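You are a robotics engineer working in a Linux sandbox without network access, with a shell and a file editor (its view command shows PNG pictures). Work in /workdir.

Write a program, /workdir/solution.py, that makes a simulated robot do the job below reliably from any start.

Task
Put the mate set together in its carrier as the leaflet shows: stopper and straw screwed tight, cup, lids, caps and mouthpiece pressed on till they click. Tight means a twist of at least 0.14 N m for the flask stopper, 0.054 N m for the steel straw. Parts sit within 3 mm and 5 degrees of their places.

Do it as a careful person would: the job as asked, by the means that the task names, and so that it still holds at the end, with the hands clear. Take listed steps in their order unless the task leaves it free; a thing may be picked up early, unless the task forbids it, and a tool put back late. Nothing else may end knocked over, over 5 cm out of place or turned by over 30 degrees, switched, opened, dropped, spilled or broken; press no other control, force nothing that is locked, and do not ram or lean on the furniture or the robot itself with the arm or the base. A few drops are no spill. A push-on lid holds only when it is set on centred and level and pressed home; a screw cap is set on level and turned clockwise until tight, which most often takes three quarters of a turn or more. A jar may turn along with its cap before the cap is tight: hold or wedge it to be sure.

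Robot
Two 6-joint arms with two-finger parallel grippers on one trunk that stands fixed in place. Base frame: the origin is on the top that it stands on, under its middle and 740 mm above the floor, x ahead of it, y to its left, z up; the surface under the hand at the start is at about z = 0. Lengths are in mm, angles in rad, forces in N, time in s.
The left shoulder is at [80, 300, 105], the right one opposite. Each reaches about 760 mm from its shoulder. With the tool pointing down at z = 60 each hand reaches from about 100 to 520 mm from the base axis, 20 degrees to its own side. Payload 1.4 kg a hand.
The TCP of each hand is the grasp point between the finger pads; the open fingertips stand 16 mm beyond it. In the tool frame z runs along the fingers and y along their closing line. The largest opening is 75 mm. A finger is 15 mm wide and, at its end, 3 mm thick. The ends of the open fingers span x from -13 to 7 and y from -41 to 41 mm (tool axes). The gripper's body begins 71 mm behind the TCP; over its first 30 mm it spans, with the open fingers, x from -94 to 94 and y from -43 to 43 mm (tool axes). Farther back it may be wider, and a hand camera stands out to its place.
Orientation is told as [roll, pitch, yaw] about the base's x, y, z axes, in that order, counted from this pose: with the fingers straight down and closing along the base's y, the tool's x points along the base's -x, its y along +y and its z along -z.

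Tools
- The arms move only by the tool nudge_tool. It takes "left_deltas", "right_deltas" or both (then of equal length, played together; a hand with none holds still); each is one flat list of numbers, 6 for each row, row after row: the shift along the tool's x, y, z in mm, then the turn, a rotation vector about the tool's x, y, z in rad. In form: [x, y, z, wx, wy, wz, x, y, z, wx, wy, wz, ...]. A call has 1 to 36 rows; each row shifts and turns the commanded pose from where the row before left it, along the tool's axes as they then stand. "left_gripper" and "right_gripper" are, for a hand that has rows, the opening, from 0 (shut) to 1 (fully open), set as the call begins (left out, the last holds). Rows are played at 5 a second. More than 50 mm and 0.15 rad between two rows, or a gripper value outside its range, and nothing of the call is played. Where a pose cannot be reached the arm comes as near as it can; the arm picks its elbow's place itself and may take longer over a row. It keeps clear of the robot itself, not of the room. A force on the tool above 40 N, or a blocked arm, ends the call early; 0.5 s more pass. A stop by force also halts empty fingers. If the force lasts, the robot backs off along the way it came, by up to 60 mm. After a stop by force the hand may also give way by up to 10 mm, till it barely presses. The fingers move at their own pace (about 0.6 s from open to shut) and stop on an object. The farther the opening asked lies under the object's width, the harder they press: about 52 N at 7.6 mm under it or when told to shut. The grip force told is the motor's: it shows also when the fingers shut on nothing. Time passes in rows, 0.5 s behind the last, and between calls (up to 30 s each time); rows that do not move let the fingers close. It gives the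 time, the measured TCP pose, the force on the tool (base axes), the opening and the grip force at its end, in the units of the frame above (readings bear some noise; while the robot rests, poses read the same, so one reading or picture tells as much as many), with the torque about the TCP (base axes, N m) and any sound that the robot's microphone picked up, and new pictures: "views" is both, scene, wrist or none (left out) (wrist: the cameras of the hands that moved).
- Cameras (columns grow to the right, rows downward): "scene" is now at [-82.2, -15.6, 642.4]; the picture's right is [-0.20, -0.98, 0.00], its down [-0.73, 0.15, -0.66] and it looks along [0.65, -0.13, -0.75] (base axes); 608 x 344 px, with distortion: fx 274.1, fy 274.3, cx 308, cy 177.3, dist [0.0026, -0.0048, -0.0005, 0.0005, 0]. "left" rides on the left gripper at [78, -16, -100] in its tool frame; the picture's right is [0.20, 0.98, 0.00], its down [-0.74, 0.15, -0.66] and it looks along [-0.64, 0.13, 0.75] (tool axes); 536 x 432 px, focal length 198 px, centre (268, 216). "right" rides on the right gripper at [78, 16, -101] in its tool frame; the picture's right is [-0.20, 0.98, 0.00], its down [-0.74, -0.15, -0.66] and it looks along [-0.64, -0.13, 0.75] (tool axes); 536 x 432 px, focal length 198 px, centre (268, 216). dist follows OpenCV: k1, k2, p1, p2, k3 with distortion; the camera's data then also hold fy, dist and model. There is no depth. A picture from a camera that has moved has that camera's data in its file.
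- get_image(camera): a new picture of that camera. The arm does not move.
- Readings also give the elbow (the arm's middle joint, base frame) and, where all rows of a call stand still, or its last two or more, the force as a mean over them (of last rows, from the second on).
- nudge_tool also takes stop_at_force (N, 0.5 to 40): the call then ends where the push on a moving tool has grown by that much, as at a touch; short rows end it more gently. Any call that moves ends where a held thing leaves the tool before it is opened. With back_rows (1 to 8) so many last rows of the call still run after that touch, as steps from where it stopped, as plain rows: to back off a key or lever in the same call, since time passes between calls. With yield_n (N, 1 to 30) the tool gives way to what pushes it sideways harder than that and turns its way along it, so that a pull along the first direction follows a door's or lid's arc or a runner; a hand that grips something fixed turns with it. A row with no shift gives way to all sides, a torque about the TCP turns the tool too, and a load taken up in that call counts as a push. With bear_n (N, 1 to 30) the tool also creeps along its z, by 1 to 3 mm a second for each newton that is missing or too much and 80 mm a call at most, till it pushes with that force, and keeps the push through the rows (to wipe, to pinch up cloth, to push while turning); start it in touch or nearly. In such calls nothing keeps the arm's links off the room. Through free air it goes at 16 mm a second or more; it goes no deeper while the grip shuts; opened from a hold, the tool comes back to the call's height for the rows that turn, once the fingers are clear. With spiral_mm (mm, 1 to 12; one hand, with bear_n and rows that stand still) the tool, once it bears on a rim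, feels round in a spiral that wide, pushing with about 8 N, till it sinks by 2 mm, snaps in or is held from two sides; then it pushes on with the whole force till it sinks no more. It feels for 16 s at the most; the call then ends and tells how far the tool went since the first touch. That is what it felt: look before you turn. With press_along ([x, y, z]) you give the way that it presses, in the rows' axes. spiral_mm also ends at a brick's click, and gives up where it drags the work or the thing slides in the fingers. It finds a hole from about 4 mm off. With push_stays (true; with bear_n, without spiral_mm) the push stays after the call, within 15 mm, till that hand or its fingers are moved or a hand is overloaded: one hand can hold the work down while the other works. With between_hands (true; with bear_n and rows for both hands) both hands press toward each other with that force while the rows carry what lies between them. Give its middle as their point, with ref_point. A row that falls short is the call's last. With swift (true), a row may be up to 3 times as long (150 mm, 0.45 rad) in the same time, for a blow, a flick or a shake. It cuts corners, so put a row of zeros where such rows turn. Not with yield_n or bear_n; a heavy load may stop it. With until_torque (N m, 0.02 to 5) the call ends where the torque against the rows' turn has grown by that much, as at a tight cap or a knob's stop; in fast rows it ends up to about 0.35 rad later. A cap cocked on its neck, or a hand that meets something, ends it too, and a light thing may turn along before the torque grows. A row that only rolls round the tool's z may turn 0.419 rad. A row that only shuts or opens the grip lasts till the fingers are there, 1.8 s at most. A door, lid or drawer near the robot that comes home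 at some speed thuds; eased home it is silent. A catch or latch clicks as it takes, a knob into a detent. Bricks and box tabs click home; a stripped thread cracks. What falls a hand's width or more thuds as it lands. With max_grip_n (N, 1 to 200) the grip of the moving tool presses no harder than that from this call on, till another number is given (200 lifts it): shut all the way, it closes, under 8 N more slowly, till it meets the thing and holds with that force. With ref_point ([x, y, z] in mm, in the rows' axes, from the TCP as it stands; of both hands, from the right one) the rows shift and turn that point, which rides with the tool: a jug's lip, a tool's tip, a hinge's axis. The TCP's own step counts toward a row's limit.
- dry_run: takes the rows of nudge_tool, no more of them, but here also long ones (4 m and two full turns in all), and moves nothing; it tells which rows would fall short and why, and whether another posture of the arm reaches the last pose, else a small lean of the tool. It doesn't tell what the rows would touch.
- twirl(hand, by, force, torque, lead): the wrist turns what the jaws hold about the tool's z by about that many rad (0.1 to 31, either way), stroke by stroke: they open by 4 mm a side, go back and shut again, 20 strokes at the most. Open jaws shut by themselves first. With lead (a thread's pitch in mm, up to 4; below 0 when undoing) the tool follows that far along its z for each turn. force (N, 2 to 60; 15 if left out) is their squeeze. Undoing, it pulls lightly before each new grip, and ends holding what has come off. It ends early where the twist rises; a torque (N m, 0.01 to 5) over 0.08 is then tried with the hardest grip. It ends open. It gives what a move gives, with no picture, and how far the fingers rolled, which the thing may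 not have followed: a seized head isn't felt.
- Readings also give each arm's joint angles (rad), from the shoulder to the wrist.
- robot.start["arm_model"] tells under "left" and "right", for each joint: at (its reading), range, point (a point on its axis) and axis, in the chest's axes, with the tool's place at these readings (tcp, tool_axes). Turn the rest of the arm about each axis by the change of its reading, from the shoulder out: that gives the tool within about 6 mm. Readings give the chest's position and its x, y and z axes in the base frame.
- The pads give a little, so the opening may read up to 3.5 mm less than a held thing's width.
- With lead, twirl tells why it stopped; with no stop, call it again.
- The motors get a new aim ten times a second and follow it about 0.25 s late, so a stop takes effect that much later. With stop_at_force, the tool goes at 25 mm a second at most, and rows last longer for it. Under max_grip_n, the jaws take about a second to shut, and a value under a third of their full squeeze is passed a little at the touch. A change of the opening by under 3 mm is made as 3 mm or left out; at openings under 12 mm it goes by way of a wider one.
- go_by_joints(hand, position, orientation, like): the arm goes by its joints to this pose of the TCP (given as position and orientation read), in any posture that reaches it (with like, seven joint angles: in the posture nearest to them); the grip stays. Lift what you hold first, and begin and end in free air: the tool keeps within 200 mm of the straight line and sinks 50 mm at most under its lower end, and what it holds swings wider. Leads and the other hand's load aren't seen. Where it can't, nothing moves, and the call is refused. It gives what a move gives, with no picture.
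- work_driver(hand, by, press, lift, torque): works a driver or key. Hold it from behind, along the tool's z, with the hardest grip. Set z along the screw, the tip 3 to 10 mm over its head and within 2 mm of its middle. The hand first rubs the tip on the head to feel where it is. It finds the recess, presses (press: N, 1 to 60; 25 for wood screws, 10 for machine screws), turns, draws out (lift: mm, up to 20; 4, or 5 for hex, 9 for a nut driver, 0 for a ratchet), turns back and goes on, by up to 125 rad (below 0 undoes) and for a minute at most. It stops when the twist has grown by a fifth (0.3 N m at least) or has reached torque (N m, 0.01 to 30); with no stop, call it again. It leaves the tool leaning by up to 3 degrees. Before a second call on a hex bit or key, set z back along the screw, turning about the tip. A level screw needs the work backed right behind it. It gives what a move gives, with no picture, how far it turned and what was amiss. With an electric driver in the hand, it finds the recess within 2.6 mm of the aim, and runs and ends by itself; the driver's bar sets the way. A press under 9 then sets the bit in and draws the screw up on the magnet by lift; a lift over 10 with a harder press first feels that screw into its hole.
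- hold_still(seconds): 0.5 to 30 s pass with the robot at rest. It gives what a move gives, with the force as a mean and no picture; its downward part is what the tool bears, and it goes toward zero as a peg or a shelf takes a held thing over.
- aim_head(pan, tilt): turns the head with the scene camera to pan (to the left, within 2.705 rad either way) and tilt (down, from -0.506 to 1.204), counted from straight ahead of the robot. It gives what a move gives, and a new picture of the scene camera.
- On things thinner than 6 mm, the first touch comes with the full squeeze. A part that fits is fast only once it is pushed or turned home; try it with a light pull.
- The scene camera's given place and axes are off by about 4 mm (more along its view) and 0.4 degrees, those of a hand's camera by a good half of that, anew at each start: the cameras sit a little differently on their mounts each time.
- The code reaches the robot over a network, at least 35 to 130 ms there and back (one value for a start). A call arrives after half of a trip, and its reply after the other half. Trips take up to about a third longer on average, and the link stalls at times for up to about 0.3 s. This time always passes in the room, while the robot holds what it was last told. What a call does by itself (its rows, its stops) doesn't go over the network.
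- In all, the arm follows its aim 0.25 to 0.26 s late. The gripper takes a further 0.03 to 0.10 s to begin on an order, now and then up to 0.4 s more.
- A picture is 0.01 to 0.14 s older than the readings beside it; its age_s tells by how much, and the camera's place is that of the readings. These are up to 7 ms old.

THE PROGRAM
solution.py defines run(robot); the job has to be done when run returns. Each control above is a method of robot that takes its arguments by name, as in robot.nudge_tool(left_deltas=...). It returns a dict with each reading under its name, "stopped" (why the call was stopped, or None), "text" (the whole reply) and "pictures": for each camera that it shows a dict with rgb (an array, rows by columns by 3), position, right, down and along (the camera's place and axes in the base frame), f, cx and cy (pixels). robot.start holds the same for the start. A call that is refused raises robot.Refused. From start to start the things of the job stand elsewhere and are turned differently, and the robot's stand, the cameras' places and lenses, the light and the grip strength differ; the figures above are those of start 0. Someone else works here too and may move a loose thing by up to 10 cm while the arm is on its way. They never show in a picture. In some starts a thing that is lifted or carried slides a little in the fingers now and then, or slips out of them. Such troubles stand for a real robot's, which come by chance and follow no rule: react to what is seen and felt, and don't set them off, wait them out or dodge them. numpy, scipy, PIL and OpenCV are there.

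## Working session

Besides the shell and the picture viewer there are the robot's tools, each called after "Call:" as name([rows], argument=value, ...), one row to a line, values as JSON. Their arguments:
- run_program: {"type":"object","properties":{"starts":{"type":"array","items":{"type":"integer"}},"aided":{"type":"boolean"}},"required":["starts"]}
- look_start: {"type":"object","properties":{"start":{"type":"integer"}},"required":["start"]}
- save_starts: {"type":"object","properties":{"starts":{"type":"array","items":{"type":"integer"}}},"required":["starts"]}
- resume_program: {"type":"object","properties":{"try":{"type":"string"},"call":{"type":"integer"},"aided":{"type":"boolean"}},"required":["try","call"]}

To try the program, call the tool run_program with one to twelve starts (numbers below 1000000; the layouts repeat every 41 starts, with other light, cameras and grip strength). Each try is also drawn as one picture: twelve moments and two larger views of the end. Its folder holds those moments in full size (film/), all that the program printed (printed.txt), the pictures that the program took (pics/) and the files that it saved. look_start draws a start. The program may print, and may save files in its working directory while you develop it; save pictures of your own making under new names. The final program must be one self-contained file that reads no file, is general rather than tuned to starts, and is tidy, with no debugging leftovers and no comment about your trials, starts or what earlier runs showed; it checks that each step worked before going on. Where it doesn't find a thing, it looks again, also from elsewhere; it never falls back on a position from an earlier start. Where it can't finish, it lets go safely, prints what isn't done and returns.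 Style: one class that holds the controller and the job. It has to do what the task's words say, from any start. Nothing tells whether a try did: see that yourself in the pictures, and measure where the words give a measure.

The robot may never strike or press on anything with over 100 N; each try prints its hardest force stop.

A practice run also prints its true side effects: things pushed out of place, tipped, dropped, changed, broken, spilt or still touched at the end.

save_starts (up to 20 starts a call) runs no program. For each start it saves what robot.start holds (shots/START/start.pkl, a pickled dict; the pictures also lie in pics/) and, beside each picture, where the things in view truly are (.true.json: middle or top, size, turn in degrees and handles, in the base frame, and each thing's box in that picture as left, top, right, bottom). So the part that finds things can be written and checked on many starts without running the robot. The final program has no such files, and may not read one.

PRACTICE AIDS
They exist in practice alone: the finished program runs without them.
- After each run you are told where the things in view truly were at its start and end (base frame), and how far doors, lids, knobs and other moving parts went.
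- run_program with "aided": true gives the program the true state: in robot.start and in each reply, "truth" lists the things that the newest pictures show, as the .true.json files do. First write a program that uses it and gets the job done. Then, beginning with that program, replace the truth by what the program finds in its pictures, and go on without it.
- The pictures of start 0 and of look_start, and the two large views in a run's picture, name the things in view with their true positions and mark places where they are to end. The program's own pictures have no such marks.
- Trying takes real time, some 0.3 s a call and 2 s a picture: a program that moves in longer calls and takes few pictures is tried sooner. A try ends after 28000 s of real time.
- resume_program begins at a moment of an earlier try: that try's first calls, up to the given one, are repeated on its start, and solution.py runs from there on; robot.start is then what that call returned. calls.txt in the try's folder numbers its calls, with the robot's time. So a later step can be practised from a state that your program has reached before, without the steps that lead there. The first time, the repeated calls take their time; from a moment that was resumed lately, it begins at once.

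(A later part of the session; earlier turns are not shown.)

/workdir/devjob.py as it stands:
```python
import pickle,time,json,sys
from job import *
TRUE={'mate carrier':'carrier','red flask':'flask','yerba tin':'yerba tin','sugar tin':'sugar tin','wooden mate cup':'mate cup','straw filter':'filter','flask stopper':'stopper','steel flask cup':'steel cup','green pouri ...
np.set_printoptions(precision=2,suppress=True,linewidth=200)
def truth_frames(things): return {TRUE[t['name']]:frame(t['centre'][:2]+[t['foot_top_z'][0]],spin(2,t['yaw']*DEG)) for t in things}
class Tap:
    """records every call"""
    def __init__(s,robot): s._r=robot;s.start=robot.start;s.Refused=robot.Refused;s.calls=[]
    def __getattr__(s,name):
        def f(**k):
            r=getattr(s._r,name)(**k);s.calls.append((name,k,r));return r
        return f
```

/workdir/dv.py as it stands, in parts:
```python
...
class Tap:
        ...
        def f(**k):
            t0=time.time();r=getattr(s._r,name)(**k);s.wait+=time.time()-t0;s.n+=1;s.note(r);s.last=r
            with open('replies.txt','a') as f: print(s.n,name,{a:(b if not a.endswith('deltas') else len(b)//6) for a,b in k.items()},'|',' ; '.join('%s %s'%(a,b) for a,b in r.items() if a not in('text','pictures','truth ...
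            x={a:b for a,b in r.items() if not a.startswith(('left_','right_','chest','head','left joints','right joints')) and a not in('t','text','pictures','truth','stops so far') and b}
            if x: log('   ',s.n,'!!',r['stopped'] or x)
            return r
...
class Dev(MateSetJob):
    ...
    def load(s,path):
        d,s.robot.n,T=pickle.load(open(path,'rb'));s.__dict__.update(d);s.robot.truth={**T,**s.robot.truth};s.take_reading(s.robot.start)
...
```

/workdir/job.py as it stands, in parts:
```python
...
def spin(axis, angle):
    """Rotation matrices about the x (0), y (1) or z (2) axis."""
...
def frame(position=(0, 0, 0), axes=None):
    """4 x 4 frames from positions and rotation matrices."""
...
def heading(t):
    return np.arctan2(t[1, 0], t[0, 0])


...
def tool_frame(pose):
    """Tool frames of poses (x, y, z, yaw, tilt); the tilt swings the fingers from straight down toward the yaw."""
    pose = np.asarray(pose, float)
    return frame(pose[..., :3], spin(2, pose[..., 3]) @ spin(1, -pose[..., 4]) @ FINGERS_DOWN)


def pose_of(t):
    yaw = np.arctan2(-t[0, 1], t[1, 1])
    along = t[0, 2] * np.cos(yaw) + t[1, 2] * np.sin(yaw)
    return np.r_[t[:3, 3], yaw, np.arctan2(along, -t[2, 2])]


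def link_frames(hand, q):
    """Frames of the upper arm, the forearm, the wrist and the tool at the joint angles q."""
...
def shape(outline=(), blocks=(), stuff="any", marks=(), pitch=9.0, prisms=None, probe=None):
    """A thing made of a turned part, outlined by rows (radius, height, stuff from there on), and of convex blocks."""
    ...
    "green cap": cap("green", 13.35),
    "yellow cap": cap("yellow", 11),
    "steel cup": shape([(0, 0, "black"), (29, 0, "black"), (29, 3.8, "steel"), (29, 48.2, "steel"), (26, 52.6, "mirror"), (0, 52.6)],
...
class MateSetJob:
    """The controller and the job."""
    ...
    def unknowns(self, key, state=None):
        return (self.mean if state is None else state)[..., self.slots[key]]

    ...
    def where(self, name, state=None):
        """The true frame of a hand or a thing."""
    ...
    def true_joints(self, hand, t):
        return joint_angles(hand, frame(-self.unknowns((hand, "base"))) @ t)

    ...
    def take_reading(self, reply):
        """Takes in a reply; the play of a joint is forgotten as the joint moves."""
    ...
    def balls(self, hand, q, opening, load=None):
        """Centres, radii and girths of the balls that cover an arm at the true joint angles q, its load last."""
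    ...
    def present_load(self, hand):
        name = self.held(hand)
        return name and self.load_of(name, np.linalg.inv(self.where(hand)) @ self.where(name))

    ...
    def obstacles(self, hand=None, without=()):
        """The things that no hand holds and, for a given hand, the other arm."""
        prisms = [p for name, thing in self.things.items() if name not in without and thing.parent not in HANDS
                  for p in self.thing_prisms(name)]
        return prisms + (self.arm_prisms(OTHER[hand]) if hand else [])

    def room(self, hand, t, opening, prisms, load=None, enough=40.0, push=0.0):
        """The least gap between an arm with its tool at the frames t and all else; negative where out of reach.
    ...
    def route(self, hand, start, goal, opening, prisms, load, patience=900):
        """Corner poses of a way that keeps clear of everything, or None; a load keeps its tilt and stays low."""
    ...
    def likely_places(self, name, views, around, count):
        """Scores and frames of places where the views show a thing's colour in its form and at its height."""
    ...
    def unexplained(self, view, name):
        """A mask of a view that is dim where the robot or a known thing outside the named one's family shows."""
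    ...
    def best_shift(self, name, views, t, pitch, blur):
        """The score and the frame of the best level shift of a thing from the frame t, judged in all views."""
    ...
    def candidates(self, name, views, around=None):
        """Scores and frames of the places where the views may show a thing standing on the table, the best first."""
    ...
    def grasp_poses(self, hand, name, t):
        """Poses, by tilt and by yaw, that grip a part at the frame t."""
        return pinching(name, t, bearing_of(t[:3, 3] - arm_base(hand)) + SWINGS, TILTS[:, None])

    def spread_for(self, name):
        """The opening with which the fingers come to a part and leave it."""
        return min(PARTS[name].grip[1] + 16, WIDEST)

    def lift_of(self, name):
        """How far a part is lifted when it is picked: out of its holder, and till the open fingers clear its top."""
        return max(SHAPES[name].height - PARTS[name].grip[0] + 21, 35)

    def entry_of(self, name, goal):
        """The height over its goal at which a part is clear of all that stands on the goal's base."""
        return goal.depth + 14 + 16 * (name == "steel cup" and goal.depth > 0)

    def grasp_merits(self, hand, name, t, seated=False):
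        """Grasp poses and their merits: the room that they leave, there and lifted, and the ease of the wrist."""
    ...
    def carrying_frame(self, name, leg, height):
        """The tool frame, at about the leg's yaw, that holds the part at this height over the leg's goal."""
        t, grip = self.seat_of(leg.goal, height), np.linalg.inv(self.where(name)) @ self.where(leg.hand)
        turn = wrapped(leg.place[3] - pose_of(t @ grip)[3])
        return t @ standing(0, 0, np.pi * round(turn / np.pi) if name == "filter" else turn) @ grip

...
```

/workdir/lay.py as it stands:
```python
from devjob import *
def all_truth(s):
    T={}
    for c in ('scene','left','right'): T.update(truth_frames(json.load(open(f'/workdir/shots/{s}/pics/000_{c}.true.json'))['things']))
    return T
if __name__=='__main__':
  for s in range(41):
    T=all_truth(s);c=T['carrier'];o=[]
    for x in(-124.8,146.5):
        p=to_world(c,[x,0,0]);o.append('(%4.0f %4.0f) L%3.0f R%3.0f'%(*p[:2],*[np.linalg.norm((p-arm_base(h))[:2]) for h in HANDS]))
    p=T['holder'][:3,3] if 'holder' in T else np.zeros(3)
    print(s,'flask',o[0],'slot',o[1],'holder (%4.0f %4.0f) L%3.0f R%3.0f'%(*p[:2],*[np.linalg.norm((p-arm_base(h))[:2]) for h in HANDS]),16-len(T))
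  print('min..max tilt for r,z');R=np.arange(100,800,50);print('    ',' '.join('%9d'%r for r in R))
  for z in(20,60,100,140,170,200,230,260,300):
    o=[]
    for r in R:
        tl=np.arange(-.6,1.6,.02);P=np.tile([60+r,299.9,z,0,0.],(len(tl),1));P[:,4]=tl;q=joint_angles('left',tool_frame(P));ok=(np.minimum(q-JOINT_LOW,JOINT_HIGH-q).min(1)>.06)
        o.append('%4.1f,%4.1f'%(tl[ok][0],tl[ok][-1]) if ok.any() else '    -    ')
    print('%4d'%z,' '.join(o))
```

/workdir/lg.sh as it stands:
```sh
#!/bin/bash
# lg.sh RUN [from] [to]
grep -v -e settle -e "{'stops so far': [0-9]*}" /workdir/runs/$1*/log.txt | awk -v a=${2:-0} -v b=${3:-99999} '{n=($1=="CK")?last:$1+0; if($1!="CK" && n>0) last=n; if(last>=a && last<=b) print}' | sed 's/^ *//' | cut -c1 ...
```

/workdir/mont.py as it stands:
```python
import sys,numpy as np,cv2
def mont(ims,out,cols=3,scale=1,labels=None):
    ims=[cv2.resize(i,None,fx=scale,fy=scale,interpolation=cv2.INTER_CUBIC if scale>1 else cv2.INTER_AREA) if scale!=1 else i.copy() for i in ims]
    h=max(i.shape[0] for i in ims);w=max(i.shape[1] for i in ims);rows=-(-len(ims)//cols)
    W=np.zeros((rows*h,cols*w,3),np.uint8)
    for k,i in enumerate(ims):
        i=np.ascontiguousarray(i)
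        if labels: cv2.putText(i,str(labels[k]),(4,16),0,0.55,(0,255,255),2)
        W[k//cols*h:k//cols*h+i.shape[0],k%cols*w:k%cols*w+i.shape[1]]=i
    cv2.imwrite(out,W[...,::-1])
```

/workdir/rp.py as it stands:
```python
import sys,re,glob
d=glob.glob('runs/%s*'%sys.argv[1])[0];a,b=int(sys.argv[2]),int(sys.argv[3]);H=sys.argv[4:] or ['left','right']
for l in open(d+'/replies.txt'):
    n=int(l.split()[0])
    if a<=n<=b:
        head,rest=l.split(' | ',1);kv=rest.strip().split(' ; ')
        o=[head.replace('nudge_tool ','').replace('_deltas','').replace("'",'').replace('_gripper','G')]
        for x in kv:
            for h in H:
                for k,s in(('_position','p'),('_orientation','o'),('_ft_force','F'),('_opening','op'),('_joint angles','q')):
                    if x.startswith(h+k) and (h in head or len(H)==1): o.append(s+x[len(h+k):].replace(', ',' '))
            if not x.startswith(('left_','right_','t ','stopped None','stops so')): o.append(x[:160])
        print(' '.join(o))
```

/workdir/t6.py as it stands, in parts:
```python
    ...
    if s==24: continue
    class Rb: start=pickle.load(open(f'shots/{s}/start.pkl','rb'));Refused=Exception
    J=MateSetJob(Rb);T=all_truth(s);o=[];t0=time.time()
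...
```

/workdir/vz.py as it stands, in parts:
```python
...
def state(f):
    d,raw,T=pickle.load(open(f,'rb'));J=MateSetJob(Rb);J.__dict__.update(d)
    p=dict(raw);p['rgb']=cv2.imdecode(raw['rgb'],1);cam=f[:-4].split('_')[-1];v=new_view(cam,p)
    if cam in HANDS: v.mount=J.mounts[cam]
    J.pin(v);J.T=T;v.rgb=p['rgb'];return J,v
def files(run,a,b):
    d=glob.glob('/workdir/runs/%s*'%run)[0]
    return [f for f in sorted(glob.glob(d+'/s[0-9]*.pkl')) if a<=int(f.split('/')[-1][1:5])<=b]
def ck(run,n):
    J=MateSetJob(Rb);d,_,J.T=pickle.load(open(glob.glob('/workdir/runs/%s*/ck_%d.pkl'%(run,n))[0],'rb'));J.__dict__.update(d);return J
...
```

```bash
cd /workdir; tail -qn1 runs/025_start*/log.txt; ls -l --time-style=full-iso runs/025_start*/log.txt | awk '{print $7,$9}'; ./lg.sh 025_start9 285 335; python rp.py 025_start9 302 309 
```

```text
CK end call 825 1959s wait 1755 cpu 156 t 1924 rss 304
CK end call 270 629s wait 486 cpu 103 t 703 rss 304
CK end call 1083 2360s wait 2118 cpu 191 t 2483 rss 446
CK end call 798 1865s wait 1671 cpu 140 t 1770 rss 305
CK end call 1168 2376s wait 2138 cpu 176 t 2465 rss 305
CK end call 913 2087s wait 1872 cpu 162 t 1997 rss 289
04:30:05.267372194 runs/025_start1/log.txt
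04:07:56.030799236 runs/025_start10/log.txt
04:36:55.214833496 runs/025_start2/log.txt
04:28:31.021011429 runs/025_start3/log.txt
04:37:02.466655693 runs/025_start8/log.txt
04:32:20.862453194 runs/025_start9/log.txt
287 filter DONE off [ 0.7 -0.6 -0.7] lean 0.2 true [-0. -0.] dz 0.0 tilt 0
CK filter call 287 649s wait 542 cpu 74 t 628 rss 289
287 ASSEMBLE mate cup
288 plan right merit 10.7 [ 628.87 -514.13   62.96    0.25    1.  ] [256.44 171.46  62.94   1.18   1.  ] None 1.6s
306 SLIP? mate cup 0.3 moved [ 0. -0.  0.] turn 0.0 err [10.5  1.8 27.2] lean 2.7 true 0
306 picked F[ 1. -1. -1.] T[0.03 0.01 0.03] op 53.1 g 22 mate cup yaw 9 z 2 tilt 0 xy [623.0, -510.0] pinch [ 1.6  0.4 54. ]
309 SLIP? mate cup 7 moved [ -3.8  -2.4 -26.5] turn 3.3 err [1.8 7.5 0.8] lean 3.4 true 3
313 SLIP? mate cup 3 moved [-7.  -2.8 -1.1] turn 0.8 err [-0.2  0.3 -0.2] lean 1.1 true 1
315 mate cup lined up 1 cams off [-93.2 248.5 -11. ] lean 0.4 true [-110.  242.] dz -11.0 tilt 1
318 mate cup lowered F[0. 1. 1.] T[ 0.01 -0.07  0.  ] op 53.1 g 21 off [-90.8 252.3 -13.7] lean 0.9 true [-109.  245.] dz -14.0 tilt 0
318 mate cup delivered off [-90.8 252.3 -13.7] lean 0.9 true [-109.  245.] dz -14.0 tilt 0
323 plan left merit 13.2 [258.36 184.89  67.48  -0.53   0.4 ] [368.54 -59.32  81.54  -0.46   0.4 ] carrier 0.1s
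327 SETBACK mate cup : the mate cup is not where it was | mate cup:94 | missed {'mate cup'}
CK recover call 329 725s wait 610 cpu 80 t 732 rss 289
329 ASSEMBLE mate cup
331 relocated mate cup by 95 mate cup yaw 61 z 0 tilt 0 xy [321.0, 256.0] [321.25 256.58]
331 plan left merit 13.2 [317.02 257.28  67.13  -0.16   0.4 ] [368.54 -59.33  81.54  -0.46   0.4 ] carrier 0.1s
302 {right: 8} p [635.7 -506.7 46.6] o [0.1 -0.913 0.152] F [-0.7 -0.7 -0.1] op 72.2 q [-0.466 0.922 0.0 1.004 0.45 1.004 -0.433]
303 {views: wrist, right: 1} p [635.7 -506.7 46.5] o [0.1 -0.913 0.152] F [-0.9 -0.1 0.6] op 72.2 q [-0.466 0.922 0.0 1.005 0.45 1.004 -0.433]
304 {max_grip_n: 25, rightG: 0.0, right: 2} p [636.7 -506.2 43.8] o [0.098 -0.914 0.155] F [-1.2 0.3 1.0] op 56.8 q [-0.464 0.925 0.0 1.007 0.442 1.004 -0.435]
305 {right: 6} p [632.7 -503.3 73.3] o [0.145 -0.873 0.12] F [0.1 0.1 -1.1] op 57.4 q [-0.463 0.948 0.0 0.827 0.653 1.004 -0.433]
306 {views: wrist, right: 1} p [632.6 -503.2 75.4] o [0.141 -0.876 0.122] F [1.4 -1.2 -1.3] op 53.1 q [-0.463 0.942 0.0 0.831 0.649 1.002 -0.433]
307 {right: 36} p [313.1 -92.3 281.5] o [-0.108 -0.878 0.435] F [0.8 -1.5 -3.3] op 53.1 q [0.866 -0.227 0.0 1.585 0.99 2.002 0.298]
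308 {right: 25} p [283.9 166.4 74.8] o [-0.016 -0.955 1.157] F [0.0 0.2 2.9] op 53.1 q [1.121 0.372 0.0 1.855 -0.04 1.557 -0.021]
309 {views: wrist, right: 1} p [285.0 165.6 74.8] o [-0.016 -0.955 1.155] F [-1.0 -1.7 2.7] op 53.1 q [1.117 0.372 0.0 1.855 -0.04 1.557 -0.021]
```

```bash
cd /workdir; python vz.py 025_start9 296 322 "mate cup" 5 90
```

```text
(no output)
```

View /workdir/v/a.png

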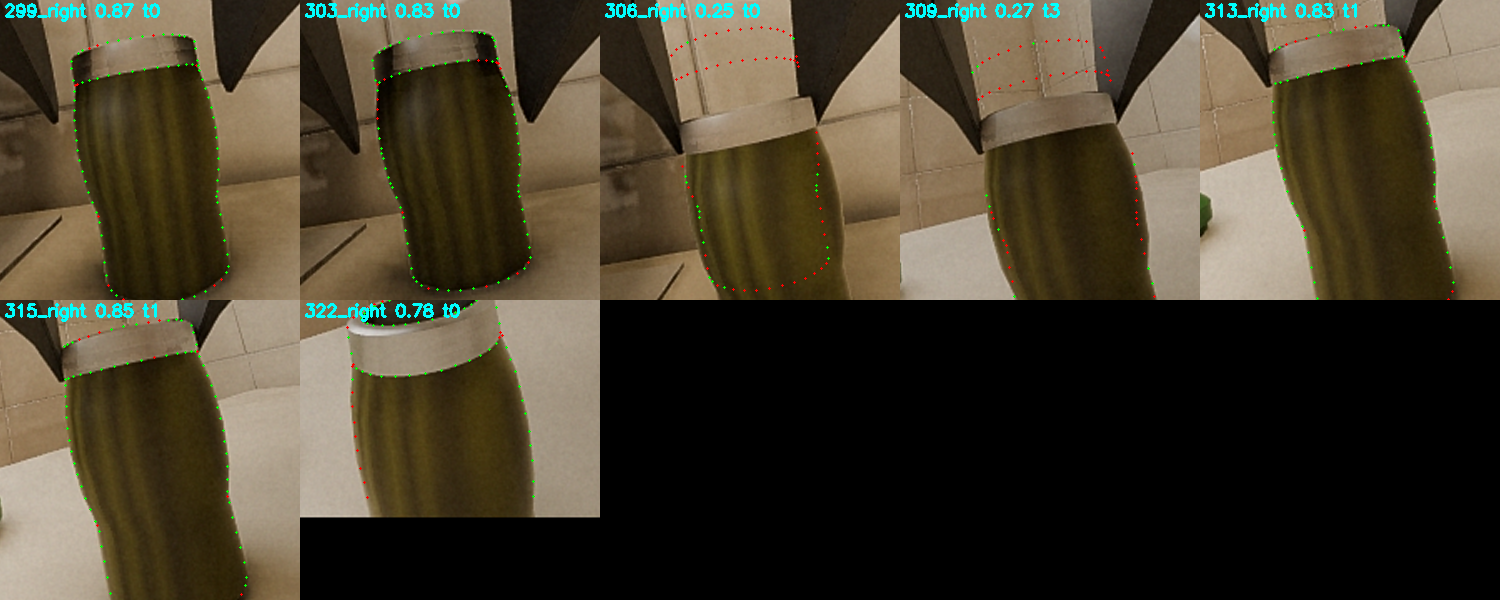

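```bash
cd /workdir; ./lg.sh 025_start2 995 1083 | cut -c1-150; python vz.py 025_start2 1004 1034 "green cap" 6 45
```

```text
1006 green cap lined up 2 cams off [-0.1 -0.4 15.3] lean 0.1 true [-1.  0.] dz 16.0 tilt 0
1010 green cap lowered F[-0.  0.  0.] T[-0.03  0.03 -0.03] op 26.1 g 31 off [-0.9 -1.2  0.2] lean 0.1 true [0. 0.] dz 1.0 tilt 0
1011 SLIP? green cap 3 moved [ 0.2 -0.4 -0.6] turn 6.4 err [ 0.9  2.4 -0.4] lean 6.4 true 0
1011 green cap delivered off [-0.1 -0.6  0.2] lean 6.5 true [0. 0.] dz 1.0 tilt 0
1027 !! {'right hand out of reach, approached as far as the arm can': 'row 32 (row 32: the arm would meet the other arm; short by 13.0 mm and 0.035 ra
1027 SETBACK green cap : the right hand was stopped on its way |  | missed set()
1028 !! {'right hand out of reach, approached as far as the arm can': 'row 1 (row 1: the arm would meet the other arm; short by 6.0 mm and 0.0 rad)'}
1031 SLIP? green cap 0.3 moved [ 0.6 -0.3  0.5] turn 0.2 err [ 1.2  2.2 -1.1] lean 1.2 true 4
1034 SLIP? green cap 0.3 moved [0.1 0.2 0.1] turn 0.6 err [ 1.   3.4 -1.3] lean 0.3 true 3
1034 green cap lined up 1 cams off [-132.4  131.8 -128.5] lean 0.2 true [143. 119.] dz -128.0 tilt 3
1038 green cap lowered F[-2.  1.  2.] T[-0.06 -0.08 -0.02] op 26.1 g 30 off [-132.1  132.  -137.6] lean 0.5 true [144. 119.] dz -136.0 tilt 2
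1038 green cap delivered off [-132.1  132.  -137.6] lean 0.5 true [144. 119.] dz -136.0 tilt 2
CK recover call 1043 2284s wait 2051 cpu 185 t 2402 rss 446
1043 ASSEMBLE green cap
1044 plan left merit 12.7 [512.09 165.47  21.08  -0.69   0.4 ] [366.99  46.83 157.43  -1.09   0.4 ] green lid 0.1s
1060 picked F[ 0.  0. -1.] T[-0.02 -0.06  0.  ] op 26.1 g 30 green cap yaw 48 z 26 tilt 1 xy [514.0, 161.0] pinch [-0.2  0.2  8.9]
1067 green cap lined up 2 cams off [ 0.3  0.2 16.4] lean 0.2 true [ 0. -1.] dz 17.0 tilt 1
1071 green cap lowered F[-1.  0.  1.] T[-0.05 -0.03  0.03] op 26.1 g 30 off [-0.5 -0.5  0.1] lean 0.4 true [0. 0.] dz 1.0 tilt 1
1072 green cap delivered off [ 0.3 -0.2 -0.6] lean 1.0 true [0. 0.] dz 1.0 tilt 1
1076 !! {'heard': 'snap'}
1081 green cap DONE off [-0.2 -0.2 -1. ] lean 0.5 true [0. 0.] dz 0.0 tilt 0
CK green cap call 1081 2352s wait 2110 cpu 191 t 2468 rss 446
END  | left [] | 
CK end call 1083 2360s wait 2118 cpu 191 t 2483 rss 446
```

View /workdir/v/a.png

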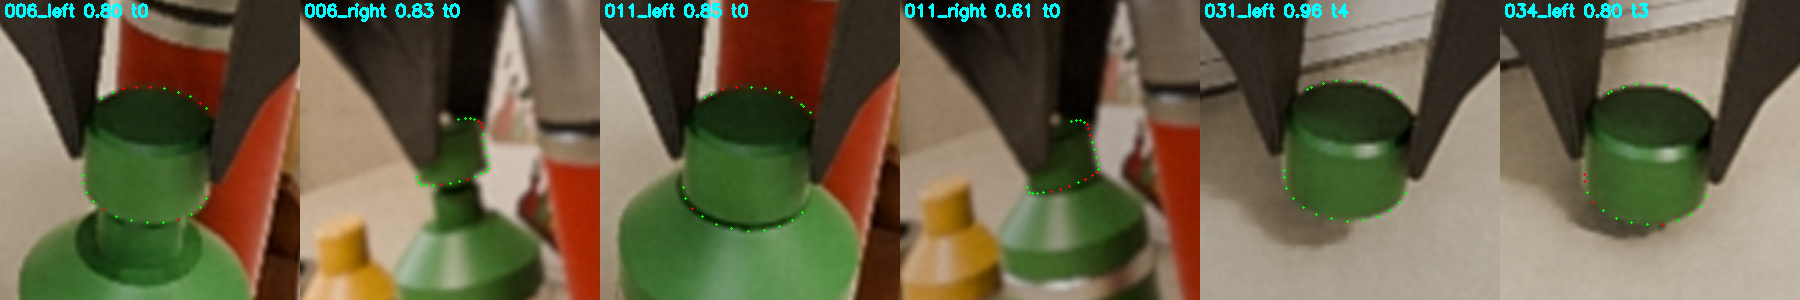

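```bash
cd /workdir; python rp.py 025_start2 1012 1030 | cut -c1-200; cat > t9.py <<'E'
from vz import *
import re
def joints(run,n):
    for l in open(glob.glob('/workdir/runs/%s*'%run)[0]+'/replies.txt'):
        if l.startswith('%d '%n): return {h:np.delete(eval(re.search(h+r'_joint angles (\[.*?\])',l).group(1)),2) for h in HANDS}
J,v=state(files('025_start2',1011,1011)[0])
for n in (1027,1028):
    q=joints('025_start2',n)
    B={h:J.balls(h,q[h],75 if h=='right' else 26) for h in HANDS}
    for h in HANDS: B[h]=(B[h][0]-J.unknowns((h,'base')),B[h][1])
    d=np.linalg.norm(B['left'][0][:,None]-B['right'][0],axis=-1)-B['left'][1][:,None]-B['right'][1]
    i,j=np.unravel_index(d.argmin(),d.shape)
    print(d.min().round(1),i,j,len(d),B['left'][0][i],B['right'][0][j],[pose_of(link_frames(h,q[h])[3]) for h in HANDS])
E
python t9.py
```

```text
1012 {left: 3} p [364.7 38.6 161.6] o [-0.032 -0.342 -1.304] F [-2.9 2.2 3.3] op 26.1 q [0.677 0.422 0.0 1.155 1.302 1.347 -0.602]
1013 {left: 3} p [364.6 38.5 161.5] o [-0.035 -0.337 -1.3] F [2.8 -0.4 9.6] op 26.1 q [0.679 0.429 0.0 1.145 1.311 1.347 -0.6]
1014 {left: 3} p [364.2 38.7 160.9] o [-0.037 -0.334 -1.299] F [-1.9 2.1 8.0] op 26.1 q [0.679 0.431 0.0 1.143 1.314 1.349 -0.599]
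1015 {left: 3} p [364.2 38.9 160.4] o [-0.038 -0.333 -1.297] F [-0.9 1.7 10.8] op 26.1 q [0.679 0.431 0.0 1.147 1.311 1.349 -0.597]
1016 {left: 3} p [364.1 39.1 159.5] o [-0.038 -0.332 -1.298] F [-2.3 1.8 13.4] op 26.1 q [0.677 0.429 0.0 1.15 1.311 1.349 -0.599]
1017 {left: 3} p [363.6 39.1 159.0] o [-0.042 -0.328 -1.299] F [-1.7 2.3 15.4] op 26.1 q [0.679 0.433 0.0 1.148 1.312 1.347 -0.599]
1018 {left: 3} p [363.3 39.4 158.6] o [-0.047 -0.326 -1.299] F [-2.7 3.2 19.2] op 26.1 q [0.677 0.436 0.0 1.145 1.319 1.344 -0.602]
1019 {left: 3} p [362.1 40.3 156.3] o [-0.051 -0.323 -1.298] F [-0.5 2.7 22.7] op 26.1 q [0.677 0.433 0.0 1.157 1.314 1.344 -0.602]
1020 {left: 3} p [362.2 40.2 153.0] o [-0.059 -0.314 -1.295] F [-0.8 2.5 22.6] op 26.1 q [0.677 0.443 0.0 1.154 1.319 1.34 -0.602]
1021 {left: 3} p [361.6 40.1 151.2] o [-0.061 -0.314 -1.295] F [-0.5 1.9 26.3] op 26.1 q [0.675 0.442 0.0 1.166 1.311 1.34 -0.602]
1022 {left: 3} p [361.6 40.2 150.7] o [-0.068 -0.312 -1.295] F [-2.4 3.5 26.7] op 26.1 q [0.675 0.447 0.0 1.159 1.318 1.337 -0.604]
1023 {left: 14} p [364.4 37.8 163.4] o [-0.029 -0.334 -1.296] F [4.3 -2.9 3.5] op 26.1 q [0.682 0.431 0.0 1.133 1.319 1.356 -0.592]
1024 {left: 5} p [365.4 37.4 190.8] o [-0.019 -0.346 -1.3] F [-2.9 2.1 -2.1] op 26.1 q [0.682 0.461 0.0 0.977 1.429 1.358 -0.592]
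1025 {right: 28} p [134.9 -544.2 290.0] o [0.007 -0.707 -1.267] F [0.9 0.8 -1.9] op 74.9 q [-1.283 -0.353 0.0 1.532 1.253 1.553 -0.012]
1026 {left: 7} p [370.1 36.6 189.2] o [-0.01 -0.337 -1.304] F [-0.3 -0.3 -0.8] op 26.1 q [0.682 0.483 0.0 0.949 1.438 1.368 -0.597]
1027 {rightG: 1.0, right: 36} p [202.1 56.6 221.2] o [0.042 -0.833 0.21] F [1.1 -4.9 -3.8] op 74.9 q [1.414 0.154 0.0 1.388 1.175 2.311 1.019] right hand out of reach, approached as far as the arm can
1028 {right: 6} p [201.2 57.9 224.9] o [0.044 -0.833 0.21] F [0.6 -2.0 -0.6] op 74.9 q [1.415 0.164 0.0 1.361 1.194 2.311 1.021] right hand out of reach, approached as far as the arm can row 1 (row 1:
1029 {right: 32} p [127.1 -542.8 294.5] o [0.009 -0.716 -1.29] F [-0.5 -0.8 -2.6] op 74.9 q [-1.314 -0.361 0.0 1.522 1.265 1.546 -0.019]
1030 {left: 28} p [513.0 162.9 40.6] o [-0.014 -0.324 -0.691] F [-3.2 0.9 -1.1] op 26.1 q [0.281 0.705 0.0 1.197 0.946 1.431 -0.393]
213.5 7 15 104 [164.27 384.56 398.22] [122.14  93.15 394.31] [array([448.58, 399.17, 342.14,   1.78,  -1.35]), array([249.7 , -48.11, 432.97,  -0.52,   2.23])]
212.1 7 15 104 [164.27 384.56 398.22] [121.96  94.55 397.83] [array([448.58, 399.17, 342.14,   1.78,  -1.35]), array([249.71, -46.43, 436.72,  -0.52,   2.23])]
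```

```bash
cd /workdir; ./lg.sh 025_start8 480 800 | grep -v stroke | cut -c1-160 | head -50
```

```text
484 !! stopped in row 4 (right hand): the torque grew by the amount asked; the commanded pose is now the measured one
489 !! stopped in row 3 (right hand): the torque grew by the amount asked; the commanded pose is now the measured one
496 stopper DONE off [-0.1 -0.2  0.8] lean 0.7 true [0. 0.] dz -0.2 tilt 0
CK stopper call 496 1132s wait 1021 cpu 79 t 1152 rss 305
496 ASSEMBLE yellow lid
497 plan right merit 13.8 [ 399.77 -365.33   27.12   -0.19    0.2 ] [189.85  55.24 112.01   1.42   0.2 ] sugar tin 0.4s
514 picked F[-1.  0. -2.] T[-0.02  0.    0.  ] op 42.7 g 44 yellow lid yaw 67 z 38 tilt 0 xy [400.0, -367.0] pinch [-1.   0.3 14.6]
514 SETBACK yellow lid : no clear way for the right hand |  | missed set()
519 yellow lid lined up 1 cams off [-377.3 -289.2  -70.7] lean 1.2 true [ 211. -425.] dz -77.4 tilt 0
523 yellow lid lowered F[2. 0. 3.] T[-0.02 -0.05  0.01] op 42.7 g 43 off [-376.4 -288.3  -78.7] lean 1.0 true [ 210. -424.] dz -85.4 tilt 0
523 yellow lid delivered off [-376.4 -288.3  -78.7] lean 1.0 true [ 210. -424.] dz -85.4 tilt 0
CK recover call 528 1187s wait 1069 cpu 86 t 1215 rss 305
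528 ASSEMBLE yellow lid
529 plan right merit 13.8 [ 397.71 -365.37   27.73   -0.19    0.2 ] [189.93  55.25 112.03   1.42   0.2 ] sugar tin 0.2s
544 picked F[-2.  1. -1.] T[ 0.   -0.04 -0.03] op 42.7 g 44 yellow lid yaw 67 z 40 tilt 1 xy [398.0, -367.0] pinch [-0.4  0.2 16.2]
565 yellow lid lined up 1 cams off [ 0.4 -0.1  9.8] lean 0.1 true [ 0. -1.] dz 8.6 tilt 1
568 yellow lid lowered F[0. 0. 1.] T[0. 0. 0.] op 42.7 g 43 off [ 0.5 -0.2  1.6] lean 0.4 true [ 1. -1.] dz 0.6 tilt 2
569 yellow lid delivered off [ 0.4 -0.5  1.5] lean 0.2 true [ 1. -1.] dz 0.6 tilt 2
572 !! {'heard': 'snap'}
577 yellow lid DONE off [0.2 0.1 0.1] lean 1.0 true [0. 0.] dz -0.4 tilt 0
CK yellow lid call 577 1285s wait 1156 cpu 94 t 1306 rss 305
577 ASSEMBLE green lid
578 plan left merit 12.8 [523.71 512.35  25.96   0.43   0.5 ] [226.32   1.84 133.31  -1.06   0.5 ] yerba tin 0.1s
595 picked F[-0.  0. -1.] T[ 0.05 -0.01 -0.02] op 52.6 g 43 green lid yaw 31 z 33 tilt 1 xy [527.0, 511.0] pinch [-0.2 -0.3 16.9]
605 green lid lined up 1 cams off [-0.3 -0.1  9.7] lean 0.2 true [-1.  1.] dz 9.7 tilt 0
608 green lid lowered F[-1.  1.  1.] T[-0.07 -0.01  0.01] op 52.6 g 43 off [ 0.3 -0.3  0.4] lean 0.3 true [0. 0.] dz 0.7 tilt 0
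609 green lid delivered off [ 0.8 -0.1  0.9] lean 0.4 true [0. 0.] dz 0.7 tilt 0
614 !! {'heard': 'snap'}
619 green lid DONE off [ 0.1 -0.1  0. ] lean 0.4 true [0. 0.] dz -0.3 tilt 0
CK green lid call 619 1368s wait 1232 cpu 99 t 1392 rss 305
619 ASSEMBLE steel cup
620 plan left merit 13.6 [389.39 158.33  42.96  -0.41   0.6 ] [267.27 -63.58 213.83  -1.05   0.6 ] flask 0.1s
634 picked F[ 0.  0. -1.] T[-0.02 -0.06  0.02] op 56.0 g 32 steel cup yaw 24 z 31 tilt 1 xy [393.0, 155.0] pinch [ 0.7 -0.3 33.1]
658 steel cup lined up 2 cams off [-0.   0.3 31.3] lean 0.1 true [0. 0.] dz 31.0 tilt 0
665 steel cup lowered F[0. 2. 0.] T[-0.08 -0.01 -0.01] op 55.8 g 32 off [-0.4 -0.2  1.4] lean 0.2 true [0. 0.] dz 1.0 tilt 0
666 steel cup delivered off [-0.2  0.3  1.4] lean 0.1 true [0. 0.] dz 1.0 tilt 0
671 !! {'heard': 'snap'}
676 steel cup DONE off [0.  0.3 0.1] lean 0.1 true [0. 0.] dz 0.0 tilt 0
CK steel cup call 676 1502s wait 1353 cpu 109 t 1505 rss 305
676 ASSEMBLE mouthpiece
677 plan right merit 11.0 [ 444.06 -251.83   50.29    0.12    0.5 ] [124.77 154.71 192.87   1.43   0.5 ] straw 0.5s
694 picked F[-0. -0. -1.] T[-0.05 -0.03  0.02] op 12.5 g 33 mouthpiece yaw -76 z 59 tilt 0 xy [448.0, -254.0] pinch [-0.9  0.1  9.4]
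694 SETBACK mouthpiece : no clear way for the right hand |  | missed set()
706 mouthpiece lined up 2 cams off [-478.8 -215.1 -126.3] lean 0.1 true [ 323. -412.] dz -130.8 tilt 0
710 mouthpiece lowered F[-2.  0.  5.] T[ 0.02 -0.02  0.04] op 12.5 g 33 off [-478.5 -214.3 -139. ] lean 0.3 true [ 323. -412.] dz -142.8 tilt 0
711 mouthpiece delivered off [-478.8 -214.9 -138.3] lean 0.2 true [ 323. -412.] dz -142.8 tilt 0
CK recover call 716 1578s wait 1421 cpu 114 t 1588 rss 305
716 ASSEMBLE mouthpiece
717 plan right merit 10.9 [ 442.53 -252.28   49.62    0.12    0.6 ] [124.63 153.8  192.32   1.43   0.6 ] straw 0.2s
734 picked F[-0. -1. -1.] T[ 0.02 -0.02 -0.03] op 12.6 g 34 mouthpiece yaw -76 z 58 tilt 1 xy [447.0, -254.0] pinch [-0.5 -0.1  8.3]
```

```bash
cd /workdir; cat > t9.py <<'E'
from vz import *
import re
def reading(run,n):
    for l in open(glob.glob('/workdir/runs/%s*'%run)[0]+'/replies.txt'):
        if l.startswith('%d '%n): return {h+k:eval(re.search(h+k+r' (\[.*?\]|[\d.]+)',l).group(1)) for h in HANDS for k in('_position','_orientation','_opening')}
J,v=state(files('025_start2',1011,1011)[0])
for n in (1027,1028):
    J.take_reading(reading('025_start2',n))
    B={h:J.balls(h,J.joints[h],75 if h=='right' else 26) for h in HANDS}
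    for h in HANDS: B[h]=(B[h][0]-J.unknowns((h,'base')),B[h][1])
    d=np.linalg.norm(B['left'][0][:,None]-B['right'][0],axis=-1)-B['left'][1][:,None]-B['right'][1]
    i,j=np.unravel_index(d.argmin(),d.shape)
    print(d.min().round(1),i,j,len(d),B['left'][0][i],B['right'][0][j],[pose_of(J.where(h)) for h in HANDS])
    B={h:J.balls(h,J.true_joints(h,J.where(h)),75 if h=='right' else 26) for h in HANDS}
    d=np.linalg.norm(B['left'][0][:,None]-B['right'][0],axis=-1)-B['left'][1][:,None]-B['right'][1];print('true',d.min())
for n,name,place in((694,'mouthpiece',[124.77,154.71,192.87,1.43,0.5]),(514,'yellow lid',[189.85,55.24,112.01,1.42,0.2])):
    J,v=state(files('025_start8',n,n)[0]);h='right'
    leg=SimpleNamespace(hand=h,place=np.array(place),goal=PARTS[name])
    g=pose_of(J.carrying_frame(name,leg,J.entry_of(name,leg.goal)));L=J.present_load(h)
    print(name,g,pose_of(J.where('left')),[J.room(h,tool_frame([g]),J.opening[h],P,L) for P in (J.obstacles(h),J.obstacles(),[])])
    for k in range(3): print(J.route(h,pose_of(J.where(h)),g,J.opening[h],J.obstacles(h),L))
E
python t9.py
```

```text
48.2 7 15 104 [164.23 215.38 398.34] [122.22  93.29 394.41] [array([373.64,  43.94, 185.69,  -1.29,   0.29]), array([202.31,  56.53, 217.74,   0.27,   0.81])]
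true 46.26821323034348
47.5 7 15 104 [164.23 215.38 398.34] [121.22  94.3  398.09] [array([373.64,  43.94, 185.69,  -1.29,   0.29]), array([201.41,  57.84, 221.43,   0.27,   0.81])]
true 45.6015640273352
mouthpiece [124.82 153.81 217.74   1.43   0.51] [144.87 544.56 291.17   1.22   0.7 ] [array([-9.89]), array([13.]), array([22.61])]
None
None
None
yellow lid [190.04  54.43 130.88   1.42   0.21] [140.11 544.96 286.92   1.23   0.69] [array([13.2]), array([13.2]), array([40.])]
[[ 398.66 -364.7    63.72   -0.19    0.19]
 [ 315.3  -498.38  127.77   -0.52    0.19]
 [ 269.47 -248.85  178.7     0.75    0.2 ]
 [ 121.31  -62.53  150.29    1.36    0.21]
 [ 190.04   54.43  130.88    1.42    0.21]]
[[ 398.66 -364.7    63.72   -0.19    0.19]
 [ 452.27 -326.82  120.81   -0.03    0.19]
 [ 107.17 -108.26  159.49    1.44    0.2 ]
 [ 108.06   15.79  188.97    1.34    0.21]
 [ 190.04   54.43  130.88    1.42    0.21]]
[[ 398.66 -364.7    63.72   -0.19    0.19]
 [ 232.01 -218.33  125.76   -0.28    0.19]
 [  93.92  -89.02  145.12    0.8     0.2 ]
 [ 155.09   45.46  172.36    1.51    0.21]
 [ 190.04   54.43  130.88    1.42    0.21]]
```

```bash
cd /workdir; cat > t7.py <<'E'
from lay import *
def setup(s,upto):
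    class Rb: start=pickle.load(open(f'shots/{s}/start.pkl','rb'));Refused=Exception
    J=MateSetJob(Rb);T=all_truth(s)
    for n,t in T.items():
        if n not in STORED: J.put(n,t,[1]*6)
    for n in STORED: J.put(n,T['holder']@STORED[n],[1]*6,'holder')
    for n,p in PARTS.items():
        if n==upto: break
        J.put(n,J.where(p.base)@p.seat,[1]*6,p.base)
    return J
if __name__=='__main__':
  for s,n in((5,'steel cup'),(5,'yellow cap'),(12,'steel cup'),(12,'yellow cap'),(19,'steel cup'),(23,'yellow lid'),(34,'steel cup'),(34,'yellow cap'),(36,'yerba tin'),(36,'flask')):
    J=setup(s,n);p=PARTS[n];end=J.where(p.base)@p.seat
    print(s,n,'from',J.where(n)[:2,3].round(),'to',end[:3,3].round(),'carrier yaw %.0f'%(heading(J.where('carrier'))/DEG),'leaflet',J.where('leaflet')[:2,3] if 'leaflet' in J.things else None)
    for h in HANDS:
        a=J.grasp_merits(h,n,J.where(n))[1].max(1);b=J.grasp_merits(h,n,end,True)[1].max(1)
        print('   ',h,'pick',''.join('%x'%max(v,0) if v>-50 else '.' for v in a.round().astype(int)),'place',''.join('%x'%max(v,0) if v>-50 else '.' for v in b.round().astype(int)))
E
python t7.py
```

```text
5 steel cup from [ 377. -175.] to [ 249. -334.  171.] carrier yaw 93 leaflet None
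    left pick .....addcc.... place .............b
    right pick ccccdddcbb.... place ...........baa
5 yellow cap from [ 589. -457.] to [ 241. -185.  114.] carrier yaw 93 leaflet None
    left pick .............. place .....dcccbbaa9
    right pick .............. place .eeddcccbbaaa9
12 steel cup from [531. 173.] to [ 181. -347.  171.] carrier yaw 75 leaflet None
    left pick ..ddeeeddc.... place .............b
    right pick .........6.... place ..............
12 yellow cap from [ 499. -394.] to [ 219. -203.  114.] carrier yaw 75 leaflet None
    left pick .............. place ......cccbbaa9
    right pick .............. place .eeedcbbbaa990
19 steel cup from [363. 108.] to [ 213. -263.  171.] carrier yaw 88 leaflet None
    left pick ccddeeeddc.... place ..........ccbb
    right pick ...ddeddcc.... place ..............
23 yellow lid from [ 540. -720.] to [ 214. -335.   85.] carrier yaw -86 leaflet None
    left pick .............. place ..............
    right pick .............. place 7dddca742.....
34 steel cup from [312.  57.] to [ 250. -321.  171.] carrier yaw 89 leaflet [ 661. -151.]
    left pick ccddeeeddc.... place ............bb
    right pick bcdddddcbb.... place ...........aaa
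34 yellow cap from [ 680. -495.] to [ 252. -172.  114.] carrier yaw 89 leaflet [ 661. -151.]
    left pick .............. place .....dcccbbaa9
    right pick .............. place .eedcccbbaaa99
36 yerba tin from [513. 620.] to [167.  -8.  14.] carrier yaw 93 leaflet [617. 164.]
    left pick .............. place bddeedddccbba3
    right pick .............. place cddeedddccbbb9
36 flask from [129. 390.] to [172. -87.  14.] carrier yaw 93 leaflet [617. 164.]
    left pick .............. place ....deeeddccba
    right pick .............. place ...bdeeeddcccb
```

```bash
cd /workdir; python - <<'E'
import json
for s in range(41):
    T={}
    for c in('scene','left','right'):
        for t in json.load(open(f'shots/{s}/pics/000_{c}.true.json'))['things']: T[t['name']]=t
    for n,t in T.items():
        r=min(((t['centre'][0]-80)**2+(t['centre'][1]-y)**2)**.5 for y in(300,-300))
        if (t['tilt']>2 and n!='leaflet') or (abs(t['foot_top_z'][0])>1 and n not in('steel straw','blue mouthpiece')) or (r>575 and n!='leaflet') or r<125: print(s,n,t['centre'],t['tilt'],t['foot_top_z'],'r %.0f'%r)
E
cat > t9.py <<'E'
from t7 import *
for s in (5,12,19,34):
    n='steel cup';J=setup(s,n);p=PARTS[n];end=J.where(p.base)@p.seat
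    prisms=J.obstacles(without=[n,'flask','stopper'])
    for h in HANDS:
        P=J.grasp_poses(h,n,end);ok=np.ones(P.shape[:2],bool);top=np.full(P.shape[:2],-9)
        for z in range(0,90,4):
            ok&=J.room(h,tool_frame(P+[0,0,z,0,0]),74,prisms,enough=14)>1;top[ok]=z
        print(s,h,top.max(1),SWINGS[top.argmax(1)].round(1))
E
python t9.py
```

```text
5 red flask [640.0, 147.0, 93.0] 0 [0.0, 185.0] r 581
9 wooden mate cup [636.0, -511.0, 44.0] 0 [0.0, 88.0] r 595
9 green pouring lid [196.0, 320.0, 21.0] 0 [0.0, 41.0] r 118
9 yellow pouring lid [160.0, -226.0, 21.0] 0 [0.0, 41.0] r 109
10 yerba tin [180.0, 316.0, 50.0] 0 [0.0, 100.0] r 101
13 steel straw [426.0, -293.0, 72.0] 4 [8.0, 136.0] r 346
17 wooden mate cup [172.0, -339.0, 44.0] 0 [0.0, 88.0] r 100
19 yellow pouring lid [626.0, -527.0, 21.0] 0 [0.0, 41.0] r 591
20 yellow pouring lid [644.0, -515.0, 21.0] 0 [0.0, 41.0] r 604
22 green pouring lid [679.0, 468.0, 21.0] 0 [0.0, 41.0] r 622
23 yellow pouring lid [540.0, -720.0, 21.0] 0 [0.0, 41.0] r 623
24 red flask [610.0, 137.0, 31.0] 92 [-13.0, 74.0] r 554
29 green pouring lid [189.0, 251.0, 21.0] 0 [0.0, 41.0] r 120
33 green pouring lid [683.0, 236.0, 21.0] 0 [0.0, 41.0] r 606
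34 yellow spout cap [680.0, -495.0, 9.0] 0 [0.0, 17.0] r 631
36 red flask [129.0, 390.0, 93.0] 0 [0.0, 185.0] r 102
37 green spout cap [651.0, 387.0, 9.0] 0 [0.0, 17.0] r 578
38 steel straw [407.0, -295.0, 72.0] 3 [8.0, 136.0] r 327
5 left [-9 -9 -9 -9 -9 -9 -9 -9 -9 -9 -9 16 60 88] [-1.8 -1.8 -1.8 -1.8 -1.8 -1.8 -1.8 -1.8 -1.8 -1.8 -1.8 -0.  -0.  -0.2]
5 right [-9 -9 -9 12 32 56 80 88 88 88 88 88 88 88] [-1.8 -1.8 -1.8 -0.2 -0.2 -0.  -0.  -0.2 -0.4 -0.4 -0.4 -0.4 -0.4 -0.4]
12 left [-9 -9 -9 -9 -9 -9 -9 -9 -9 -9 -9 24 64 88] [-1.8 -1.8 -1.8 -1.8 -1.8 -1.8 -1.8 -1.8 -1.8 -1.8 -1.8 -0.  -0.  -0.2]
12 right [-9 -9 -9 -9  0 20 40 64 88 88 88 -9 -9 -9] [-1.8 -1.8 -1.8 -1.8 -0.  -0.  -0.  -0.  -0.  -0.  -0.  -1.8 -1.8 -1.8]
19 left [-9 -9 -9 -9 -9 -9 -9 -9  0 40 80 88 88 88] [-1.8 -1.8 -1.8 -1.8 -1.8 -1.8 -1.8 -1.8 -0.  -0.  -0.  -0.4 -0.6 -0.8]
19 right [-9 -9 -9 -9 16 40 64 88 88 88 88 -9 -9 -9] [-1.8 -1.8 -1.8 -1.8 -0.2 -0.  -0.  -0.  -0.2 -0.2 -0.2 -1.8 -1.8 -1.8]
34 left [-9 -9 -9 -9 -9 -9 -9 -9 -9 -9 -9 36 76 88] [-1.8 -1.8 -1.8 -1.8 -1.8 -1.8 -1.8 -1.8 -1.8 -1.8 -1.8 -0.  -0.  -0.4]
34 right [-9 -9 -9 12 32 56 80 88 88 88 88 88 88 88] [-1.8 -1.8 -1.8 -0.2 -0.2 -0.  -0.  -0.2 -0.4 -0.4 -0.4 -0.4 -0.4 -0.4]
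```

```bash
cd /workdir; cat > t9.py <<'E'
from t7 import *
import job
def row(v): return ' '.join('%3.0f'%max(x,-99) for x in v)
for s,n,h in((5,'yellow cap','right'),(12,'yellow cap','right'),(23,'yellow lid','right'),(34,'yellow cap','right'),(36,'yerba tin','left'),(36,'flask','left'),(36,'flask','right')):
    J=setup(s,n);t=J.where(n);P=J.grasp_poses(h,n,t);o=J.spread_for(n)
    print(s,n,[(m,int(np.linalg.norm((J.where(m)-t)[:2,3]))) for m in J.things if m!=n and np.linalg.norm((J.where(m)-t)[:2,3])<130])
    for lab,z,pr in(('free',0,[]),('obst',0,J.obstacles(without=[n])),('lift',J.lift_of(n),J.obstacles(without=[n]))):
        print('  ',lab,row(J.room(h,tool_frame(P+[0,0,z,0,0]),o,pr,enough=14).max(1)))
E
python t9.py
```

```text
5 yellow cap []
   free -32 -32 -32 -32  14  14  14  14   5  -9 -24 -38 -53 -67
   obst -32 -32 -32 -32 -32 -32 -22  -8   2  -9 -24 -38 -53 -67
   lift -34 -32 -32 -32  -5 -32 -17  -1  11  14  11  -3 -18 -32
12 yellow cap []
   free  14  14  14  14  14  14  14  14   5  -8 -24 -38 -53 -36
   obst -43 -48 -53 -45 -33 -23  -6  -6   0  -8 -24 -38 -53 -36
   lift  -4 -48 -52 -42 -29 -17  -7   3  10  14  11  -3  -6 -32
23 yellow lid []
   free -32 -32 -32 -32 -32 -32 -32  14  11  -4 -18 -32 -32 -32
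   obst -32 -32 -32 -32 -32 -32 -32 -31   1  -4 -18 -32 -32 -32
   lift -32 -32 -32 -32 -32 -32 -32 -32   3  14  14  12  -2 -16
34 yellow cap []
   free -32 -32 -32 -32 -32 -32 -32 -32   5  -9 -24 -32 -32 -32
   obst -32 -32 -32 -32 -32 -32 -32 -32 -27 -19 -24 -32 -32 -32
   lift -32 -32 -32 -32 -32 -32 -32 -32 -27 -19 -16  -7 -18 -32
36 yerba tin []
   free -46 -32 -32 -32 -32  14  14  14  14  14  14  14  13  -1
   obst -46 -32 -32 -32 -32  -2 -32 -28 -25 -20 -16 -13 -13 -12
   lift -62 -42 -32 -32 -32 -32 -32 -31 -24 -17 -12  -8  -6  -6
36 flask []
   free  12  14  14  14  14   7   3  -3 -13 -49 -99 -99 -99 -99
   obst  12  14  14  14  14   7   3  -3 -13 -49 -99 -99 -99 -99
   lift -61 -48 -35 -22  -9   5  14  14  14  14 -99 -99 -99 -99
36 flask []
   free -45 -32 -32 -32 -32 -32 -32 -32 -32 -32 -32 -16 -21 -13
   obst -45 -32 -32 -32 -32 -32 -32 -32 -32 -32 -32 -16 -21 -13
   lift -68 -47 -32 -32 -32 -32 -32 -32 -32 -32 -32 -32   0  14
```

```bash
cd /workdir
cat > t10.py <<'E'
"""detection test on the survey views of runs: t10.py name RUN..."""
from vz import *
def survey(run):
    d=glob.glob('/workdir/runs/%s'%run)[0];n=min(int(f.split('_')[-1][:-4]) for f in glob.glob(d+'/ck_*.pkl'))
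    J=ck(run,n);V=[state(f)[1] for f in files(run+'/',1,n)];return J,V
def truth(J,n): t=J.T[n];return frame(t['centre'][:2]+[0],spin(2,t['yaw']*DEG))
if __name__=='__main__':
  name=sys.argv[1]
  for run in sys.argv[2:]:
    J,V=survey(run);J.things.pop(name,None);T=truth(J,name);t0=time.time()
    c=J.candidates(name,V)
    for v in V: v.free=J.unexplained(v,name)
    votes=[(round(float(s),2),int(np.linalg.norm((t-T)[:2,3]))) for s,t in J.likely_places(name,V,None,40)]
    k=[i for i,x in enumerate(votes) if x[1]<12]
    print(run,len(V),T[:2,3],' '.join('%.2f/%.0f'%(s,np.linalg.norm((t-T)[:2,3])) for s,t in c),'| vote rank',k[:1],[votes[i] for i in k[:1]],'top',votes[0],'| true edge %.2f'%J.best_shift(name,V,T,1.0,.9)[0],'%.1fs'%(time.time()-t0),flush=True)
E
export OMP_NUM_THREADS=1; (python t10.py filter 023_start{0,1,2,3} 024_start{4,6,7} > o1.txt 2>&1 & python t10.py filter 025_start{1,2,3,8,9,10} > o2.txt 2>&1; wait); cat o1.txt o2.txt
```

```text
Traceback (most recent call last):
  File "/workdir/t10.py", line 15, in <module>
    print(run,len(V),T[:2,3],' '.join('%.2f/%.0f'%(s,np.linalg.norm((t-T)[:2,3])) for s,t in c),'| vote rank',k[:1],[votes[i] for i in k[:1]],'top',votes[0],'| true edge %.2f'%J.best_shift(name,V,T,1.0,.9)[0],'%.1fs'%(time.time()-t0),flush=True)
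                                                                                                                                                    ~~~~~^^^
IndexError: list index out of range
Traceback (most recent call last):
  File "/workdir/t10.py", line 15, in <module>
    print(run,len(V),T[:2,3],' '.join('%.2f/%.0f'%(s,np.linalg.norm((t-T)[:2,3])) for s,t in c),'| vote rank',k[:1],[votes[i] for i in k[:1]],'top',votes[0],'| true edge %.2f'%J.best_shift(name,V,T,1.0,.9)[0],'%.1fs'%(time.time()-t0),flush=True)
                                                                                                                                                    ~~~~~^^^
IndexError: list index out of range
```

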